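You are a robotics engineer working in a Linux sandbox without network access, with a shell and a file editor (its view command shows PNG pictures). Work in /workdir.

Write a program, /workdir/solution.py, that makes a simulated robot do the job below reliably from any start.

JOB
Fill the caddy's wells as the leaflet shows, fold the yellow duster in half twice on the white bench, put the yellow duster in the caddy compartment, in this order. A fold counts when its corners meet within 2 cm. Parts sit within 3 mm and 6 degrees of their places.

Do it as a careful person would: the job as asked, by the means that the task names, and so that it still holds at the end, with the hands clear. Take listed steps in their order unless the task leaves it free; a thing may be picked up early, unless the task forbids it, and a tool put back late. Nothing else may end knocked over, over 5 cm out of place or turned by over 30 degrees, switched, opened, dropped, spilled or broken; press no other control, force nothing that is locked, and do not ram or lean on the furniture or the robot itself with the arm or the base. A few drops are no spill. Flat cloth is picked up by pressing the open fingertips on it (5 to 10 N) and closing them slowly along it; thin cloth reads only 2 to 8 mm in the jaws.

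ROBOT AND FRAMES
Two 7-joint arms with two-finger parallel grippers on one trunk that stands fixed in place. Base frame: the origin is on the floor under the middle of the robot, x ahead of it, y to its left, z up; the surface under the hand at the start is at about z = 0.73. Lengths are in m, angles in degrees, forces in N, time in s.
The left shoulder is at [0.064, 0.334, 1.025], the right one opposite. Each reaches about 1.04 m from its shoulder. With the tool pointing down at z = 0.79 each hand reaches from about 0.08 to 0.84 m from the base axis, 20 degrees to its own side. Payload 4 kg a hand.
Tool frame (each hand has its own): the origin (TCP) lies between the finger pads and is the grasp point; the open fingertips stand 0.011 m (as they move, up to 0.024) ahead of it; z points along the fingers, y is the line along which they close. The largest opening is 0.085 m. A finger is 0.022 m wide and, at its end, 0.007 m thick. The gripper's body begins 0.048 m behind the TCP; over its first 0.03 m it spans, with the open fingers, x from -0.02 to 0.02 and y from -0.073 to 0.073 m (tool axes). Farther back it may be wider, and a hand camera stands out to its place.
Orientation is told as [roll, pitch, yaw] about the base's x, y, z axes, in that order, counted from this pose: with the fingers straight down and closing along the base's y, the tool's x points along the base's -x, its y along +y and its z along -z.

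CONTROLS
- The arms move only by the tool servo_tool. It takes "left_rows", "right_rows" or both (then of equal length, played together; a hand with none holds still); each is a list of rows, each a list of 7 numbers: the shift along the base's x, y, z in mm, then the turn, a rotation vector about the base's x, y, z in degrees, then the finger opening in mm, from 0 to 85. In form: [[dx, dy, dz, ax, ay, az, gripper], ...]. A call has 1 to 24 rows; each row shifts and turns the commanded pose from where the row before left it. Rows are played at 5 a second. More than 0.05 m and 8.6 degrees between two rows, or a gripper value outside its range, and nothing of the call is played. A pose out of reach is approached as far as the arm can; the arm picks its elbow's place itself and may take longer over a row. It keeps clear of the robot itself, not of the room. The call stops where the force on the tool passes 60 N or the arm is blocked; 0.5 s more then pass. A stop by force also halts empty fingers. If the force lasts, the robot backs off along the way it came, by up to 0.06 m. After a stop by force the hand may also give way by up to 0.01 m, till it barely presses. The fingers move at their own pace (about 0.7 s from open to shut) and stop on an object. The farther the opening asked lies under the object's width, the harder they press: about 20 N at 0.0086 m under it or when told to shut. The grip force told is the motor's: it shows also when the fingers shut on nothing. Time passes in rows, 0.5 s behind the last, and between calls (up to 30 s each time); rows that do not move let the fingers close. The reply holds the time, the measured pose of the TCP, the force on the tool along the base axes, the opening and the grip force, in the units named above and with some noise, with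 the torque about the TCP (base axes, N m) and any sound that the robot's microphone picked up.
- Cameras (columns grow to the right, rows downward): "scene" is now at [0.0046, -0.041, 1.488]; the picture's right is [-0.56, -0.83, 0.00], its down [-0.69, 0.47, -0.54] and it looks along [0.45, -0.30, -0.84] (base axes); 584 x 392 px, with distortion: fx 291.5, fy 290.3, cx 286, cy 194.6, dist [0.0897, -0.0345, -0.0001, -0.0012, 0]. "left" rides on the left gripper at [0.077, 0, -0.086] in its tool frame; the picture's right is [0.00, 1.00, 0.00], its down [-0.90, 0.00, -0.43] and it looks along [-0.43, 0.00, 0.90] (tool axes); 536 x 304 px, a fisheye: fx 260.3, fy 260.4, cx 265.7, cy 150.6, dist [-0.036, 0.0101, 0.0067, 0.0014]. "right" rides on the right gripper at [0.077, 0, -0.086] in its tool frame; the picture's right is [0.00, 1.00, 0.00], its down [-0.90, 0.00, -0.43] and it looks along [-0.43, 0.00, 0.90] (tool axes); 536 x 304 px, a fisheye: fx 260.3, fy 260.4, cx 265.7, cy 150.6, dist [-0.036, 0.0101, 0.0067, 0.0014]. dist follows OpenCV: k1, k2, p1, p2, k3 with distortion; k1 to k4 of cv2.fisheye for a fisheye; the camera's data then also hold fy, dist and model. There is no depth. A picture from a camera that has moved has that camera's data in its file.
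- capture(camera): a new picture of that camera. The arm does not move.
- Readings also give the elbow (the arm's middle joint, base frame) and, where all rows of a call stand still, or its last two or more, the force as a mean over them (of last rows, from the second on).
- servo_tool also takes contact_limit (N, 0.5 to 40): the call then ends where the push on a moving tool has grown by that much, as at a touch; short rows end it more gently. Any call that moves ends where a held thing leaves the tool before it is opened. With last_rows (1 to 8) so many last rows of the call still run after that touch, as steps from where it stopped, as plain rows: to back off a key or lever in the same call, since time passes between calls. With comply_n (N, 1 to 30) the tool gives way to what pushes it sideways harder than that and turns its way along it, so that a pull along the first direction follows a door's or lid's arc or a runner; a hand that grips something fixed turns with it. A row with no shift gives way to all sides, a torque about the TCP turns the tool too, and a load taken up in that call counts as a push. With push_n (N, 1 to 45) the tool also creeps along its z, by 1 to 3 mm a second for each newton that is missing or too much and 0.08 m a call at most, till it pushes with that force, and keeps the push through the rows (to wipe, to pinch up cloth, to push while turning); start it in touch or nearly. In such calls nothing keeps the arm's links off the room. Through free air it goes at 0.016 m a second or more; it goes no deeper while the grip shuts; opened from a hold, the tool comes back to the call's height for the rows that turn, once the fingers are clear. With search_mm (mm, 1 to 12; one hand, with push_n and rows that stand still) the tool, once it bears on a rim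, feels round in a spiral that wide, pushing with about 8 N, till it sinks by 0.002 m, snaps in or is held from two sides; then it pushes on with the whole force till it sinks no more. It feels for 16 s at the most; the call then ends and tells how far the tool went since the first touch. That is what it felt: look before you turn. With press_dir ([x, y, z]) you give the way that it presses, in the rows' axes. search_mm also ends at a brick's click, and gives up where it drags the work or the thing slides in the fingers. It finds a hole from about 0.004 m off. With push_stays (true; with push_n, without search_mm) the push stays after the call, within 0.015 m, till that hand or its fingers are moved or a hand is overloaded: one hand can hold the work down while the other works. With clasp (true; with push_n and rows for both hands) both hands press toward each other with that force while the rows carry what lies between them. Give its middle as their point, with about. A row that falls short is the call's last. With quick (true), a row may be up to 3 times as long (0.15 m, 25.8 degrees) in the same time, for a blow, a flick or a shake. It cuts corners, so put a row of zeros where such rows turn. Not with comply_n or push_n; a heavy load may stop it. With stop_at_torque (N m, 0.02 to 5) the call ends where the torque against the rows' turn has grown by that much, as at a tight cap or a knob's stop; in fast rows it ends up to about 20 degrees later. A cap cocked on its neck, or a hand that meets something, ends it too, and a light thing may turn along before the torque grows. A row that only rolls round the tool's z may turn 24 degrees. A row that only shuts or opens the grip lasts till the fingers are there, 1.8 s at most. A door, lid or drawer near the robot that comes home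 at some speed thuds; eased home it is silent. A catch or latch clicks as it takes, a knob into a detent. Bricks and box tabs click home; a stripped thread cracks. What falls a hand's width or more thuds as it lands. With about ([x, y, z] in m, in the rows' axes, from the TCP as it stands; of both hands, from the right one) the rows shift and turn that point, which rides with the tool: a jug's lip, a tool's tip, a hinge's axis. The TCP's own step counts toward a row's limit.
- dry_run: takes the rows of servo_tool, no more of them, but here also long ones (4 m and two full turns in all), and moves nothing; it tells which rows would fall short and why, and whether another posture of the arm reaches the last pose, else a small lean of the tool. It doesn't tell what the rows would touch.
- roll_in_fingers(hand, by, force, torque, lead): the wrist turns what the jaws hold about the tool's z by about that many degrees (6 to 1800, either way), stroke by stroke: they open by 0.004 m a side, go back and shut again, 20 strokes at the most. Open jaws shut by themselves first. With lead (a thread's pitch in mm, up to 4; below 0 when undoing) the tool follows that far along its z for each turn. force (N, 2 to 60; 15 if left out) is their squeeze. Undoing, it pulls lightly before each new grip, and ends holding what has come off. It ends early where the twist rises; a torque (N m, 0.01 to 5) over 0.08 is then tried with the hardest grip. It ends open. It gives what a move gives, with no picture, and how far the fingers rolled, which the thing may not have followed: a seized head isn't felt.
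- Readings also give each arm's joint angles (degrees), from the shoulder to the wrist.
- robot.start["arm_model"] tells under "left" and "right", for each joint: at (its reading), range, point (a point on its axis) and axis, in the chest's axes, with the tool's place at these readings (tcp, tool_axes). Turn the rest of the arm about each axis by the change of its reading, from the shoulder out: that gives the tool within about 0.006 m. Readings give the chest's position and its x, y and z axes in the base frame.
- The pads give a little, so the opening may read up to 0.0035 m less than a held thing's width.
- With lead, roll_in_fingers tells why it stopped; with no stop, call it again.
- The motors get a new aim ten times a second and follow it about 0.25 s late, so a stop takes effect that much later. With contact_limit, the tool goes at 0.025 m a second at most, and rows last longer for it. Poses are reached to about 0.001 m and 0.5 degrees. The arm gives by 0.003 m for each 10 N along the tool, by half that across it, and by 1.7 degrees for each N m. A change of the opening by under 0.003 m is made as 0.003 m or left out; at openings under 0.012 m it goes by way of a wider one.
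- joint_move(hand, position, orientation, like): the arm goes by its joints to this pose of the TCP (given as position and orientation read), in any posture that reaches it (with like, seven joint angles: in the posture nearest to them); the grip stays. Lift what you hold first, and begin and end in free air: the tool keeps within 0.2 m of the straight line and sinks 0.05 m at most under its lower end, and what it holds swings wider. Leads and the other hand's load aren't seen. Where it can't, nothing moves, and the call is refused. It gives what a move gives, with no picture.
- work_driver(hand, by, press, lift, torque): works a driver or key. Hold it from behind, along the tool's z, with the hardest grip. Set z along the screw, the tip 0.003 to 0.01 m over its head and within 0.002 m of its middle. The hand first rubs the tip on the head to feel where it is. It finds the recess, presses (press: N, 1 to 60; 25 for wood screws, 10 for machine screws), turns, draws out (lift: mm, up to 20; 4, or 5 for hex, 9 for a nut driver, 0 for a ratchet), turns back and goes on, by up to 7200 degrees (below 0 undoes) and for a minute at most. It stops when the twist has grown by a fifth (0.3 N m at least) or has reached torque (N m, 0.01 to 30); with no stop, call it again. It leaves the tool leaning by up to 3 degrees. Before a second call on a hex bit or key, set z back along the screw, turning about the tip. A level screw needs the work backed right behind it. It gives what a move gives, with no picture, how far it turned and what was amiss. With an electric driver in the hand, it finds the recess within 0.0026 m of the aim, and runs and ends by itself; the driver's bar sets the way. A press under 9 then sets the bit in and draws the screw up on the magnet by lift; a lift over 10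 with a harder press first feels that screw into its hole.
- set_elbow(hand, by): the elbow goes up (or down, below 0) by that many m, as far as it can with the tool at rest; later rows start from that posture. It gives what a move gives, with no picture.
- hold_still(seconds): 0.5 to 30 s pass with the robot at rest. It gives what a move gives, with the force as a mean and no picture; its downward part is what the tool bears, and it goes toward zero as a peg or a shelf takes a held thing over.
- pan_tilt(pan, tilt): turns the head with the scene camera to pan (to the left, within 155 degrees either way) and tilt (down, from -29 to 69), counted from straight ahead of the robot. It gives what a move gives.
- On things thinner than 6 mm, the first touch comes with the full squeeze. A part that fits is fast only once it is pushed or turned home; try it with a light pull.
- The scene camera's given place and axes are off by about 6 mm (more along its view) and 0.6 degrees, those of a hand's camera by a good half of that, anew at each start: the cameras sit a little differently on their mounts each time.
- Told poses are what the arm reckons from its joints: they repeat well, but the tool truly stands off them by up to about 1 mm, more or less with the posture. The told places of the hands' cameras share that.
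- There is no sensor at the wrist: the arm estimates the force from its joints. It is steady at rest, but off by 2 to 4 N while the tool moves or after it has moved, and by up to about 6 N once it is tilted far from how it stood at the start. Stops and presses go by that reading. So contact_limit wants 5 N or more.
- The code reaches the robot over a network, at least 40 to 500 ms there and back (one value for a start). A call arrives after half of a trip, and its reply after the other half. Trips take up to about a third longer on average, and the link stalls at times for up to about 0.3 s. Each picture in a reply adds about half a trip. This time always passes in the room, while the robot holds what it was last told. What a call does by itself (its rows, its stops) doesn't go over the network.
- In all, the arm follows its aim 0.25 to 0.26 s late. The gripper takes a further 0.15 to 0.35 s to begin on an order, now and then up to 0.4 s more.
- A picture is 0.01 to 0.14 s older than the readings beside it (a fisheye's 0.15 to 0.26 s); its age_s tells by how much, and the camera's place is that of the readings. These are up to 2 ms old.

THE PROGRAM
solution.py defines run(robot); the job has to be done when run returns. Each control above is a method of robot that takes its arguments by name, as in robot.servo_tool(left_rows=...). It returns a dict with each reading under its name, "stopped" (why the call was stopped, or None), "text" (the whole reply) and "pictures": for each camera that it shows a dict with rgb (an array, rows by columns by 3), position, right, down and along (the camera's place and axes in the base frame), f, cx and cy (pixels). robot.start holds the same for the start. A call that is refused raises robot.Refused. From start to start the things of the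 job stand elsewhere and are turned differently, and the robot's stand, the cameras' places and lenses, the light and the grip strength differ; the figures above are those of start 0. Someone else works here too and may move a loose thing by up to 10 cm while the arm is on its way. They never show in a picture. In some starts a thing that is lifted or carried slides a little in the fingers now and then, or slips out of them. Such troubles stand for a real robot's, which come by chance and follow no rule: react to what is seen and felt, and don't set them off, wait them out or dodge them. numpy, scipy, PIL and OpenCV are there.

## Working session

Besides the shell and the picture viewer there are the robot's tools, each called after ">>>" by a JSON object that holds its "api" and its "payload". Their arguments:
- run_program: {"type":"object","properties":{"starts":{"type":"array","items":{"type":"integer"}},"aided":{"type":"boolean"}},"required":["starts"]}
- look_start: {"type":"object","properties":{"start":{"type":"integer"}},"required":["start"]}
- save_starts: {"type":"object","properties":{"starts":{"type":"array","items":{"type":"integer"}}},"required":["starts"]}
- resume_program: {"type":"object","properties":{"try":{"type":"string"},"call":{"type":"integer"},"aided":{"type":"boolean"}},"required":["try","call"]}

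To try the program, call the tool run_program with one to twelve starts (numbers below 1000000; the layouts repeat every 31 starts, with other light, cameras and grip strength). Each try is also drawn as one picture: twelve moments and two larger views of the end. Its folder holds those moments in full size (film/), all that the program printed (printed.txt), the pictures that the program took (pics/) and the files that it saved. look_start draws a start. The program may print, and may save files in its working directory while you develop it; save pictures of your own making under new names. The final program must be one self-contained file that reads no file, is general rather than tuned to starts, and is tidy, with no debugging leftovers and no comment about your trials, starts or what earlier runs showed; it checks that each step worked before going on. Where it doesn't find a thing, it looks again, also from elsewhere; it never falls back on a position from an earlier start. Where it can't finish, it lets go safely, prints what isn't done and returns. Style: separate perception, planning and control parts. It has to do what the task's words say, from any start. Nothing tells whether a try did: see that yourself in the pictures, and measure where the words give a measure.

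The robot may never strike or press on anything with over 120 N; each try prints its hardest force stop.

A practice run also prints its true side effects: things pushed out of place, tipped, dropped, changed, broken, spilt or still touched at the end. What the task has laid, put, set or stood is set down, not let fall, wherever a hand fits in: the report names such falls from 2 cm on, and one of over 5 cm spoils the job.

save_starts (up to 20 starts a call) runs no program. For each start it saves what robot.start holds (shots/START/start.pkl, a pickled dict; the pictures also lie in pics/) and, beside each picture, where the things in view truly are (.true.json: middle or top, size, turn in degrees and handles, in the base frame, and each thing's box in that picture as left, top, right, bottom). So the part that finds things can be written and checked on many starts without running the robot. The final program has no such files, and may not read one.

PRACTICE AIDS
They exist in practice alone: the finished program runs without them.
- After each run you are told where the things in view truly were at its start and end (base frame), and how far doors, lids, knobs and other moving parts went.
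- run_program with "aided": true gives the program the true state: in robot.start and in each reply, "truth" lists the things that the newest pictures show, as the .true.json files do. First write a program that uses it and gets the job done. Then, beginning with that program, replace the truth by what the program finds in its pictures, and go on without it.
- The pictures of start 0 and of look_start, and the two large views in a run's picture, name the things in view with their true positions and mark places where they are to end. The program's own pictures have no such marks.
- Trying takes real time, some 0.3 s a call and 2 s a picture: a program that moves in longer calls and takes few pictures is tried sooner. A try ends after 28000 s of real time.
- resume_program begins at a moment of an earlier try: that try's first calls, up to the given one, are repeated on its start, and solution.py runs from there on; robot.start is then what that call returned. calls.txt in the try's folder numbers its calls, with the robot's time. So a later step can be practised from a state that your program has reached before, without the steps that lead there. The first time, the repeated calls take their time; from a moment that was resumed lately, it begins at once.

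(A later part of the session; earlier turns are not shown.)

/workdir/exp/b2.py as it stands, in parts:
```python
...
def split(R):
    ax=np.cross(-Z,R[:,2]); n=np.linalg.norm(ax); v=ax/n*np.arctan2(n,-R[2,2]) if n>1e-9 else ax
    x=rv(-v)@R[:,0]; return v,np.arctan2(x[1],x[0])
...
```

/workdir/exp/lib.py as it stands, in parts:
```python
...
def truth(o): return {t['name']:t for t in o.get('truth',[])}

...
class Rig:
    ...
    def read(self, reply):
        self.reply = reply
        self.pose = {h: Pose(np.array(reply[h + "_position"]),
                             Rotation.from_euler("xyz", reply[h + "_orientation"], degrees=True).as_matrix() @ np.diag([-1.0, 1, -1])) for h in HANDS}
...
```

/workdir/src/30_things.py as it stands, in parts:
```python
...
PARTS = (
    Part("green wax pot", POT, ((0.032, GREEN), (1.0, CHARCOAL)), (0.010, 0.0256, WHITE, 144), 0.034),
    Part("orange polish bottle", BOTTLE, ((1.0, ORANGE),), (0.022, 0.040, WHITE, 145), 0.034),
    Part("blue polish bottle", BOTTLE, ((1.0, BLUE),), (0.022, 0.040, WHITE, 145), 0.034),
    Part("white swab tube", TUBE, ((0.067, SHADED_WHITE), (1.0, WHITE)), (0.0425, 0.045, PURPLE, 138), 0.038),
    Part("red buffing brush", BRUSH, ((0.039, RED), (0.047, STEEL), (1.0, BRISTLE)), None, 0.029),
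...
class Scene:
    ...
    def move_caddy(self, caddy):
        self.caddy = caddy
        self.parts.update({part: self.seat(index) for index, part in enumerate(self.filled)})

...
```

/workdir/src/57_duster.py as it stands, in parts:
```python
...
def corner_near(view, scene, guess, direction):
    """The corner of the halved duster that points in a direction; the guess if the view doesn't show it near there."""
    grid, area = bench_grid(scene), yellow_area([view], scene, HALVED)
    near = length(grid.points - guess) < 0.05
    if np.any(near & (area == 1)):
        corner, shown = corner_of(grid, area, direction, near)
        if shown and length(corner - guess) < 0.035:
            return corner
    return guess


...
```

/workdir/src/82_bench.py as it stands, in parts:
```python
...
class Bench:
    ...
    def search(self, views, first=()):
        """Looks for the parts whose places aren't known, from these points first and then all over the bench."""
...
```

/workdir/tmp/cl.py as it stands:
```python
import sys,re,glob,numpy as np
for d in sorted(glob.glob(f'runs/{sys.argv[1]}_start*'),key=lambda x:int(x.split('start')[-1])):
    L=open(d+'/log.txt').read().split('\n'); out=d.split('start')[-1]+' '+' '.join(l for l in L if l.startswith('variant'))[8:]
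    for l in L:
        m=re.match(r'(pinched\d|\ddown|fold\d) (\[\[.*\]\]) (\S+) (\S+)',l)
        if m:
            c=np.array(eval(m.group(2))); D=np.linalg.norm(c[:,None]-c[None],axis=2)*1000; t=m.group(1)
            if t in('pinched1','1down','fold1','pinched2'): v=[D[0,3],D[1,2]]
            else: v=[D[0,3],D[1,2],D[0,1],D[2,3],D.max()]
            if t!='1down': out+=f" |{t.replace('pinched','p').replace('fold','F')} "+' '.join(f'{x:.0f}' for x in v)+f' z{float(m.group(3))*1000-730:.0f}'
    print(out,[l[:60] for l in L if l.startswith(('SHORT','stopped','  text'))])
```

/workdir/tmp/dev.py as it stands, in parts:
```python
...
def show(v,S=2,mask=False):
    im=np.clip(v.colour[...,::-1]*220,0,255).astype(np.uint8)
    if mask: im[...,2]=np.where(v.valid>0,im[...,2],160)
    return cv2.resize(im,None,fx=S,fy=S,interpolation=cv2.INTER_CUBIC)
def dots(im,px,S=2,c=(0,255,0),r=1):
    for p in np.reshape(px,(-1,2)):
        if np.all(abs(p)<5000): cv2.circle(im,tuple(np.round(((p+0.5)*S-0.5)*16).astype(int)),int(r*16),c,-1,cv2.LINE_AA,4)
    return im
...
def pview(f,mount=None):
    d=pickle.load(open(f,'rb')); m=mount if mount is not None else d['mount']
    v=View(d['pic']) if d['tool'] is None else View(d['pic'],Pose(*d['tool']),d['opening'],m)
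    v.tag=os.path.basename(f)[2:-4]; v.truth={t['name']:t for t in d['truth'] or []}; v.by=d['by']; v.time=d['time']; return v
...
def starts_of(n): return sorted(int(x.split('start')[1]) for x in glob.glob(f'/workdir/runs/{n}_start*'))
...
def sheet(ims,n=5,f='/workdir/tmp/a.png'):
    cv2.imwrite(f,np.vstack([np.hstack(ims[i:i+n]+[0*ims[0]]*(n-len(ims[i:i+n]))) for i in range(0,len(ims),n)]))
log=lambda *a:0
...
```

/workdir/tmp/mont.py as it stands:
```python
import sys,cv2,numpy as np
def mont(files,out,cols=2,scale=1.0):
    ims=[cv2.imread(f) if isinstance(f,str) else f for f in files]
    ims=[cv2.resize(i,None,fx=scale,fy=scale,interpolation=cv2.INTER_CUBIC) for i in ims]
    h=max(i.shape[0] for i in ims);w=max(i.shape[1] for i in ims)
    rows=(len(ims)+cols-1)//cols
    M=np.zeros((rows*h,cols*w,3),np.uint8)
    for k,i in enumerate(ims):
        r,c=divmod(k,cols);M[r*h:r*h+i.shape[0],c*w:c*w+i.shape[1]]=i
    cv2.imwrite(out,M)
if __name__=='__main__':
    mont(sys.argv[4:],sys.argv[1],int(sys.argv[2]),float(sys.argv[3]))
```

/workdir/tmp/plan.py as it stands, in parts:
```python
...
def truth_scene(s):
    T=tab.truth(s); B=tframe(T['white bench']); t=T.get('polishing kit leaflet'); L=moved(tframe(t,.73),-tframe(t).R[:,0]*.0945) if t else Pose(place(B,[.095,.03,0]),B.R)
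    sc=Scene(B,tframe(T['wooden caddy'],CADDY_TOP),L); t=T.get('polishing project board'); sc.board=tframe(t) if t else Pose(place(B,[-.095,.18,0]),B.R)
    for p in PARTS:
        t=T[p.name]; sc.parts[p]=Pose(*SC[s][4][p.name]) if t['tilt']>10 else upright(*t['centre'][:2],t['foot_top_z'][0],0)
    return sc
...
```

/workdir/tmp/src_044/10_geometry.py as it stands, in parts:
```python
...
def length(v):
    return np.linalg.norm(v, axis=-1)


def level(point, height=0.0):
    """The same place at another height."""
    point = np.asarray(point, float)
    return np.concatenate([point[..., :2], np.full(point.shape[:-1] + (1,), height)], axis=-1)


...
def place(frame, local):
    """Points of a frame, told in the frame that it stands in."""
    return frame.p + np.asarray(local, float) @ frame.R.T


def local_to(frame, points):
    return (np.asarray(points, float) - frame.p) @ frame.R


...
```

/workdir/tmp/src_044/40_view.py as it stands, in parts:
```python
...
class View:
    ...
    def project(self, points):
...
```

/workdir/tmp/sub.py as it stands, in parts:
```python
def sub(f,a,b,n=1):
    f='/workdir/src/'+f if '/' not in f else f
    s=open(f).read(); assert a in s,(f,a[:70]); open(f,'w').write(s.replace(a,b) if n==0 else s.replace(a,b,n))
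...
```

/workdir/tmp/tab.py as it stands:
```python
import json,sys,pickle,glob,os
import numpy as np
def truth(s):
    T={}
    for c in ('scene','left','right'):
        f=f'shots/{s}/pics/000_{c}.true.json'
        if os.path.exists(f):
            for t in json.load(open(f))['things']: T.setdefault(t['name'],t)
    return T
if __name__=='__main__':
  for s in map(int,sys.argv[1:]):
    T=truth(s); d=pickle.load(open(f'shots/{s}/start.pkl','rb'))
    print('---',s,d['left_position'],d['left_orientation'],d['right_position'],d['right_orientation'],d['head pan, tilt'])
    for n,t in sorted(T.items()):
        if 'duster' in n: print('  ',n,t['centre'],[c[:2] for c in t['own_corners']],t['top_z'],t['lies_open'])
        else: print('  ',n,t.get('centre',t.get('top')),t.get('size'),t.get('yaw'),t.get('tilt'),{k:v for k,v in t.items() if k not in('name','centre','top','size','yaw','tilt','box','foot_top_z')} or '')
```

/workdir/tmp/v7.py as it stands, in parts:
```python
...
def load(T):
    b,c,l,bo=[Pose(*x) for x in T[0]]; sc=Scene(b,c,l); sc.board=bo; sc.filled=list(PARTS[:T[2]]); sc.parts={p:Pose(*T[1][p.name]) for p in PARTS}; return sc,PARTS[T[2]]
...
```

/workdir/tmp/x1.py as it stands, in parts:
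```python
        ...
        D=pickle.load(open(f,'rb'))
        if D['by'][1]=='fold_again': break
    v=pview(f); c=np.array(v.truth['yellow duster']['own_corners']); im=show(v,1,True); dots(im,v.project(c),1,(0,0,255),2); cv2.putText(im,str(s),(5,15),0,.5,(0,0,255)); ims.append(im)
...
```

```bash
cd /workdir && cat exp/dbg.py exp/cl.py exp/f1.py; cat tmp/f3.py; python3 tmp/f3.py 049
```

```text
import os as _os, pickle as _pk, time as _time, traceback as _tb
START=int(_os.getcwd().split('start')[-1].split('_')[0]) if 'start' in _os.getcwd() else 0
_LOG=open('log.txt','w'); _RIG=[None]; TRUTH={}
def log(*a):
    with np.printoptions(precision=4,suppress=True,linewidth=220): print('%6.1f'%(_RIG[0].reply['time'] if _RIG[0] else 0),*a,file=_LOG,flush=True)
class _Spy:
    def __init__(s,r): s._r=r; s.n=0; s.last=r.start; s._t(r.start)
    def _t(s,o): TRUTH.update({t['name']:t for t in o.get('truth',[])})
    def __getattr__(s,k):
        f=getattr(s._r,k)
        if k in('start','Refused'): return f
        def call(**a):
            s.n+=1; o=f(**a); s.last=o; s._t(o)
            if o.get('stopped'): log('STOP',s.n,k,o['stopped'][:110])
            if k=='dry_run' and any('would fall short' in x for x in o): log('DRY',s.n,o['text'][:260].replace('\n',' '))
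            if 'sound' in o['text'].lower() or 'thud' in o['text'].lower(): log('SOUND',s.n,[l for l in o['text'].split('\n') if 'sound' in l.lower() or 'thud' in l.lower()])
            return o
        return call
_init=Rig.__init__
def _init2(s,r): _init(s,r); _RIG[0]=s
Rig.__init__=_init2
_view=Rig.view_of
def _view2(s,camera,picture):
    v=_view(s,camera,picture); v.tag='%03d_%s'%(s.robot.n,camera)
    import inspect
    _pk.dump(dict(pic={k:x for k,x in picture.items()},tool=None if v.tool is None else tuple(v.tool),opening=v.opening,mount=s.mount.get(camera),truth=s.robot.last.get('truth'),time=s.reply['time'],
                  by=[f.function for f in inspect.stack()[1:6]]),open('v_'+v.tag+'.pkl','wb'))
    return v
Rig.view_of=_view2
_play=Rig.play
def _play2(s,tracks,**o):
    r=_play(s,tracks,**o)
    if r and 'fell short' in r: log('SHORT',s.robot.n,[(h,s.pose[h].p,tracks[h][-1][0].p,np.round(s.reply[h+'_joint angles'])) for h in tracks],s.reply['text'][:200].replace('\n',' '))
    return r
Rig.play=_play2
_run=globals().get('run')
def run(robot):
    try: (globals().get('run2') or _run)(_Spy(robot))
    except Exception: log('EXC',_tb.format_exc()[-700:].replace('\n',' | '))
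    log('END cpu',round(_time.process_time()))
_sb=Setback.__init__
def _sb2(s,*a): _sb(s,*a); log('SETBACK',*a)
Setback.__init__=_sb2
Rig.force=lambda s,h:np.array(s.reply[h+'_ft_force'])
_B=[None]
def MM(p):
    b=_B[0].scene.bench; return ' '.join('(%d %d)'%tuple(np.round(x[:2]*1000)) for x in local_to(b,np.reshape(p,(-1,3))))
def rel(tag,pinches=None):
    B=_B[0]; d={t['name']:t for t in B.rig.robot.last.get('truth',[])}.get('yellow duster') if 'pictures' in B.rig.robot.last and B.rig.robot.last['pictures'] else None
    if not d:
        o=B.rig.robot.capture(camera='right'); B.rig.view_of('right',o['pictures']['right']); d={t['name']:t for t in o.get('truth',[])}.get('yellow duster')
    if not d: log('REL',tag,'not seen'); return
    c0=np.array(d['own_corners']); c=local_to(B.scene.bench,c0)*1000; D=np.linalg.norm(c[:,None]-c[None],axis=2); x=''
    if pinches: x=[int(round(abs((c0[k]-pinches[h].anchor)@pinches[h].across)*1000)) for h in HANDS for k in sorted(sorted(range(4),key=lambda k:length(c0[k]-pinches[h].anchor))[:2],key=lambda k:-c[k,0])]
    if tag in('fold1','swung'): x='gap %d'%np.sort(D,axis=1)[:,1].max()
    log('REL',tag,' '.join('(%d %d %d)'%tuple(np.round(v)) for v in c),'max',round(D.max()),'top',round(d['top_z']*1000-730),x)
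def truth_bench(robot):
    B=Bench(robot); _B[0]=B; B.find_scene(); S=B.scene; T=TRUTH
    t=T['white bench']; S.bench=upright(*t['top'][:2],BENCH_TOP,np.radians(t['yaw']+90))
    t=T.get('polishing project board'); S.board=upright(*t['centre'][:2],BOARD_TOP,np.radians(t['yaw']+90)) if t else Pose(place(S.bench,[-.095,.18,0]),S.bench.R)
    for p in PARTS:
        t=T.get(p.name); S.parts[p]=upright(*t['centre'][:2],t['centre'][2]-height_of(p)/2,0) if t else upright(*place(S.bench,[0.1,0.33,0]),0)
    return B
# full job with logs; variants by start
_fs=Bench.survey
def _survey(B):
    _B[0]=B; order=_fs(B); S=B.scene
    def err(p): t=TRUTH.get(p.name); return t and float(round(length(middle_of(p,S.parts[p])-t['centre'])*1000,1))
    log('SURVEY',[p.name[0] for p in order],[err(p) for p in PARTS],B.rig.mount[B.hand]*1000); return order
Bench.survey=_survey
_co=Filler.carry_out
def _co2(F,t): log('MOVE',t.part.name,t.to_well,t.hand,round(t.cost,1),round(np.degrees(np.arcsin(t.pick.R[2,0]))),np.round(F.rig.reply[t.hand+'_joint angles'])); _co(F,t)
Filler.carry_out=_co2
def label_truth(part):
    T={t['name']:t for t in _B[0].rig.robot.last.get('truth',[])}; t,c=T.get(part.name),T.get('wooden caddy')
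    return t and c and (int((t['yaw']-c['yaw']+180)%360-180),t['tilt'],c['centre'][:2],c['yaw'])
_tr=Bench.travel
def _tr2(B,hand,goal,opening=None,load=None):
    try: _tr(B,hand,goal,opening,load)
    finally: log('TRAVEL',B.rig.robot.n,hand,np.round(goal.p,3),round(lean_of(goal)),round(np.degrees(wrist_roll(hand,goal))),np.round(B.rig.reply[hand+'_joint angles']),'AWRY' if B.rig.is_awry(hand) else '')
Bench.travel=_tr2
from plan import *
import re
def corners(l): return np.array([list(map(int,m.split())) for m in re.findall(r'\((-?\d+ -?\d+ -?\d+)\)',l)])
for run in sys.argv[1:]:
  for s in starts_of(run):
    L=open(f'runs/{run}_start{s}/log.txt').read().split('\n'); g=lambda t:next((l for l in L if 'REL '+t+' ' in l),None)
    if not g('fold2') or not g('laid2'): continue
    a,b,c0=corners(g('laid2')),corners(g('fold2')),corners(g('clamped')); t=float(g('laid2').split()[0]); top=np.argsort(c0[:,0])[:2]; bot=np.argsort(c0[:,0])[2:]
    for f in sorted(glob.glob(f'runs/{run}_start{s}/v_*right.pkl'))[::-1]:
        d=pickle.load(open(f,'rb'))
        if abs(d['time']-t)<.06: break
    P=Pose(*d['tool']); B=tframe(tab.truth(s%31)['white bench']); z=P.R[:,2]@B.R
    fc=next(l for l in L if 'FACES' in l); ask=re.search(r', (\d+)\)',fc)[1]
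    print(run,s,'ask',ask,'dip %d'%np.degrees(np.arctan2(-z[2],-z[0])),'side %d'%np.degrees(np.arcsin(z[1])),'low %.1f'%((lowest(P,.003)-.73)*1000),'d %.3f'%length(shoulder_to_wrist('right',moved(P,B.R[:,0]*.04))),
      'grip',-304-c0[top,0].mean(),'w',next(l for l in L if 'CLAMP ' in l).split()[2][:3],'h',a[top,2],'shift',(b-a)[top,0],'over',(b[top].mean(0)-b[bot].mean(0))[:2],'bot',(b-c0)[bot,1].mean(),g('fold2').split('max')[1])
049 603 ask 0 dip 66 side 0 low 4.8 d 0.722 grip 14.0 w 2.1 h [15 17] shift [2 1] over [-2.  -1.5] bot -7.5  9 top 16 
049 612 ask 12 dip 70 side 11 low 7.4 d 0.726 grip 18.5 w 2.1 h [32 28] shift [15  8] over [ 6.5 20.5] bot -24.0  25 top 20 
049 617 ask 22 dip 77 side 21 low 5.1 d 0.738 grip 13.5 w 2.1 h [27 21] shift [6 5] over [1.  3.5] bot -11.5  9 top 19 
049 618 ask 12 dip 70 side 11 low 7.2 d 0.732 grip 18.0 w 2.0 h [24 27] shift [8 8] over [1. 4.] bot -11.0  10 top 17 
049 619 ask 22 dip 45 side 19 low 5.6 d 0.658 grip 15.5 w 2.0 h [21 16] shift [2 3] over [1. 2.] bot -0.5  9 top 17 
049 620 ask 12 dip 46 side 9 low 6.2 d 0.654 grip 14.5 w 2.0 h [20 14] shift [2 2] over [2. 3.] bot -1.0  10 top 17 
049 621 ask 12 dip 46 side 10 low 5.9 d 0.655 grip 12.5 w 1.9 h [14 14] shift [3 3] over [-1.   1.5] bot -0.5  8 top 16 
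049 622 ask 12 dip 70 side 10 low 5.3 d 0.737 grip 11.0 w 1.9 h [21 18] shift [3 4] over [ 2. -2.] bot -11.0  8 top 16 
049 623 ask 22 dip 93 side 22 low 6.5 d 0.732 grip 15.0 w 2.0 h [30 26] shift [11 10] over [5.  2.5] bot -11.5  10 top 18 
049 624 ask 12 dip 74 side 11 low 5.2 d 0.724 grip 14.0 w 2.0 h [21 18] shift [3 5] over [4. 5.] bot -9.5  11 top 17 
```

```bash
cd /workdir && cat > tmp/x2.py <<'E'
from plan import *
import re
def corners(l): return np.array([list(map(int,m.split())) for m in re.findall(r'\((-?\d+ -?\d+ -?\d+)\)',l)])
ims=[]
for run in sys.argv[1:]:
  for s in starts_of(run):
    d=f'runs/{run}_start{s}'
    L=open(d+'/log.txt').read().split('\n')
    l=next((l for l in L if 'CORNER' in l),None)
    if not l: continue
    for f in sorted(glob.glob(d+'/v_*right.pkl'))[::-1]:
        D=pickle.load(open(f,'rb'))
        if D['by'][1]=='fold_again': break
    v=pview(f); sc=truth_scene(s%31); sc.filled=list(PARTS); sc.move_caddy(sc.caddy)
    g=place(sc.bench,[*map(lambda x:int(x)/1000,re.search(r'\((-?\d+) (-?\d+)\)',l).groups()),0])
    c=corner_near(v,sc,g,sc.bench.R@[1,-1,0])
    tc=np.array(v.truth['yellow duster']['own_corners']); t=local_to(sc.bench,tc)*1000; t=t[np.argsort(t[:,2])[:2]]
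    print(s,'guess',(local_to(sc.bench,g)*1000).round()[:2],'found',(local_to(sc.bench,c)*1000).round()[:2],'true',t.round()[:,:2].tolist())
    im=show(v,1,True); dots(im,v.project(tc),1,(0,0,255),2); dots(im,v.project(c[None]),1,(255,0,0),2); cv2.putText(im,str(s),(5,15),0,.5,(0,0,255)); ims.append(im)
sheet(ims[:12],3)
E
cat > tmp/e.py <<'E'
from sub import *
sub('src/57_duster.py','near = length(grid.points - guess) < 0.05','near = length(level(grid.points - guess)) < 0.05')
E
PYTHONPATH=tmp python3 tmp/e.py; grep -n "class Grid" -A32 src/*.py | head -60; cat tmp/plan.py | head -30; python3 tmp/x2.py 049
```

```text
src/40_view.py:178:class Grid:
src/40_view.py-179-    """A level grid of square cells over part of a frame."""
src/40_view.py-180-
src/40_view.py-181-    def __init__(self, frame, x_range, y_range, cell):
src/40_view.py-182-        self.frame, self.cell = Pose(level(frame.p), frame.R), cell
src/40_view.py-183-        self.corner = np.array([x_range[0], y_range[0]])
src/40_view.py-184-        self.local = lattice(np.arange(*x_range, cell), np.arange(*y_range, cell), 0.0)
src/40_view.py-185-        self.points = place(self.frame, self.local)
src/40_view.py-186-        self.shape = self.points.shape[:2]
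src/40_view.py-187-
src/40_view.py-188-    def cells(self, points):
src/40_view.py-189-        index = np.round((local_to(self.frame, points)[..., :2] - self.corner) / self.cell).astype(int)
src/40_view.py-190-        return tuple(np.moveaxis(np.clip(index, 0, np.array(self.shape) - 1), -1, 0))
src/40_view.py-191-
src/40_view.py-192-    def paint(self, views, images, height, unseen=0.0):
src/40_view.py-193-        """The mean of the views' images at this height, or map of heights."""
src/40_view.py-194-        total, count = np.zeros(self.shape, np.float32), np.zeros(self.shape, np.float32)
src/40_view.py-195-        for view, image in zip(views, images):
src/40_view.py-196-            values, shown = view.sample(image, self.points + np.multiply.outer(height, UP))
src/40_view.py-197-            total += values * shown
src/40_view.py-198-            count += shown
src/40_view.py-199-        return np.where(count > 0, total / np.maximum(count, 1), unseen).astype(np.float32)
src/40_view.py-200-
src/40_view.py-201-    def match(self, layer, marks, weights, yaw=0.0):
src/40_view.py-202-        """For a pattern of weighted marks set on each cell in turn, its sum over the layer."""
src/40_view.py-203-        offsets = np.round((marks @ turn(UP * yaw).T @ self.frame.R)[:, :2] / self.cell).astype(int)
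src/40_view.py-204-        half = abs(offsets).max()
src/40_view.py-205-        kernel = np.zeros((2 * half + 1,) * 2, np.float32)
src/40_view.py-206-        np.add.at(kernel, tuple((offsets + half).T), weights)
src/40_view.py-207-        return cv2.filter2D(layer, -1, kernel, borderType=cv2.BORDER_REPLICATE)
src/40_view.py-208-
src/40_view.py-209-    def best(self, scores):
src/40_view.py-210-        """Of score maps keyed by yaw, the highest score with its place and yaw."""
from dev import *
import time
SC=pickle.load(open('tmp/sc23.pkl','rb'))
def truth_scene(s):
    T=tab.truth(s); B=tframe(T['white bench']); t=T.get('polishing kit leaflet'); L=moved(tframe(t,.73),-tframe(t).R[:,0]*.0945) if t else Pose(place(B,[.095,.03,0]),B.R)
    sc=Scene(B,tframe(T['wooden caddy'],CADDY_TOP),L); t=T.get('polishing project board'); sc.board=tframe(t) if t else Pose(place(B,[-.095,.18,0]),B.R)
    for p in PARTS:
        t=T[p.name]; sc.parts[p]=Pose(*SC[s][4][p.name]) if t['tilt']>10 else upright(*t['centre'][:2],t['foot_top_z'][0],0)
    return sc
if __name__=='__main__':
  for s in (map(int,sys.argv[1:]) if sys.argv[1:] else range(31)):
    sc=truth_scene(s); rolls={h:0 for h in HANDS}; hc={h:0 for h in HANDS}; o=[]; t0=time.time()
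    for k,p in enumerate(PARTS):
        for n in range(6):
            R=next_transfers(sc,p,Hands(rolls,hc))
            if not R: o.append('NONE'); break
            t=R[0]; hold=hold_of(t.pick,sc.parts[t.part]); o.append('%s%s%s %.1f t%d/%d'%(t.part.name[0],'W' if t.to_well else 'C',t.hand[0],t.cost,round(np.degrees(np.arcsin(t.pick.R[2,0]))),round(hold_tilt(hold))))
            hc={h:1.5*(h!=t.hand) for h in HANDS}; rolls[t.hand]=wrist_roll(t.hand,t.put); sc.parts[t.part]=compose(t.put,hold)
            if t.to_well: break
        sc.filled.append(p); sc.parts[p]=sc.seat(k)
    print(s,' | '.join(o),round(time.time()-t0,1))
603 guess [-146. -136.] found [-143. -138.] true [[-148.0, -136.0], [-145.0, -138.0]]
612 guess [-149. -142.] found [-155. -158.] true [[-156.0, -153.0], [-157.0, -157.0]]
617 guess [-143. -136.] found [-144. -134.] true [[-149.0, -132.0], [-144.0, -133.0]]
618 guess [-149. -159.] found [-148. -163.] true [[-151.0, -160.0], [-149.0, -162.0]]
619 guess [ -69. -212.] found [ -66. -214.] true [[-72.0, -213.0], [-68.0, -214.0]]
620 guess [ -69. -182.] found [ -66. -184.] true [[-72.0, -182.0], [-67.0, -183.0]]
621 guess [ -70. -192.] found [ -66. -194.] true [[-69.0, -191.0], [-67.0, -193.0]]
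622 guess [-141. -138.] found [-140. -140.] true [[-143.0, -137.0], [-140.0, -140.0]]
623 guess [-145. -136.] found [-146. -140.] true [[-150.0, -137.0], [-146.0, -139.0]]
624 guess [-143. -165.] found [-145. -167.] true [[-149.0, -165.0], [-145.0, -166.0]]
```

```bash
cd /workdir && grep -n "def sheet" -A8 tmp/dev.py
```

```text
39:def sheet(ims,n=5,f='/workdir/tmp/a.png'):
40-    cv2.imwrite(f,np.vstack([np.hstack(ims[i:i+n]+[0*ims[0]]*(n-len(ims[i:i+n]))) for i in range(0,len(ims),n)]))
41-log=lambda *a:0
42-Rig.force=lambda s,h:np.zeros(3)
43-import traceback as _tb
```

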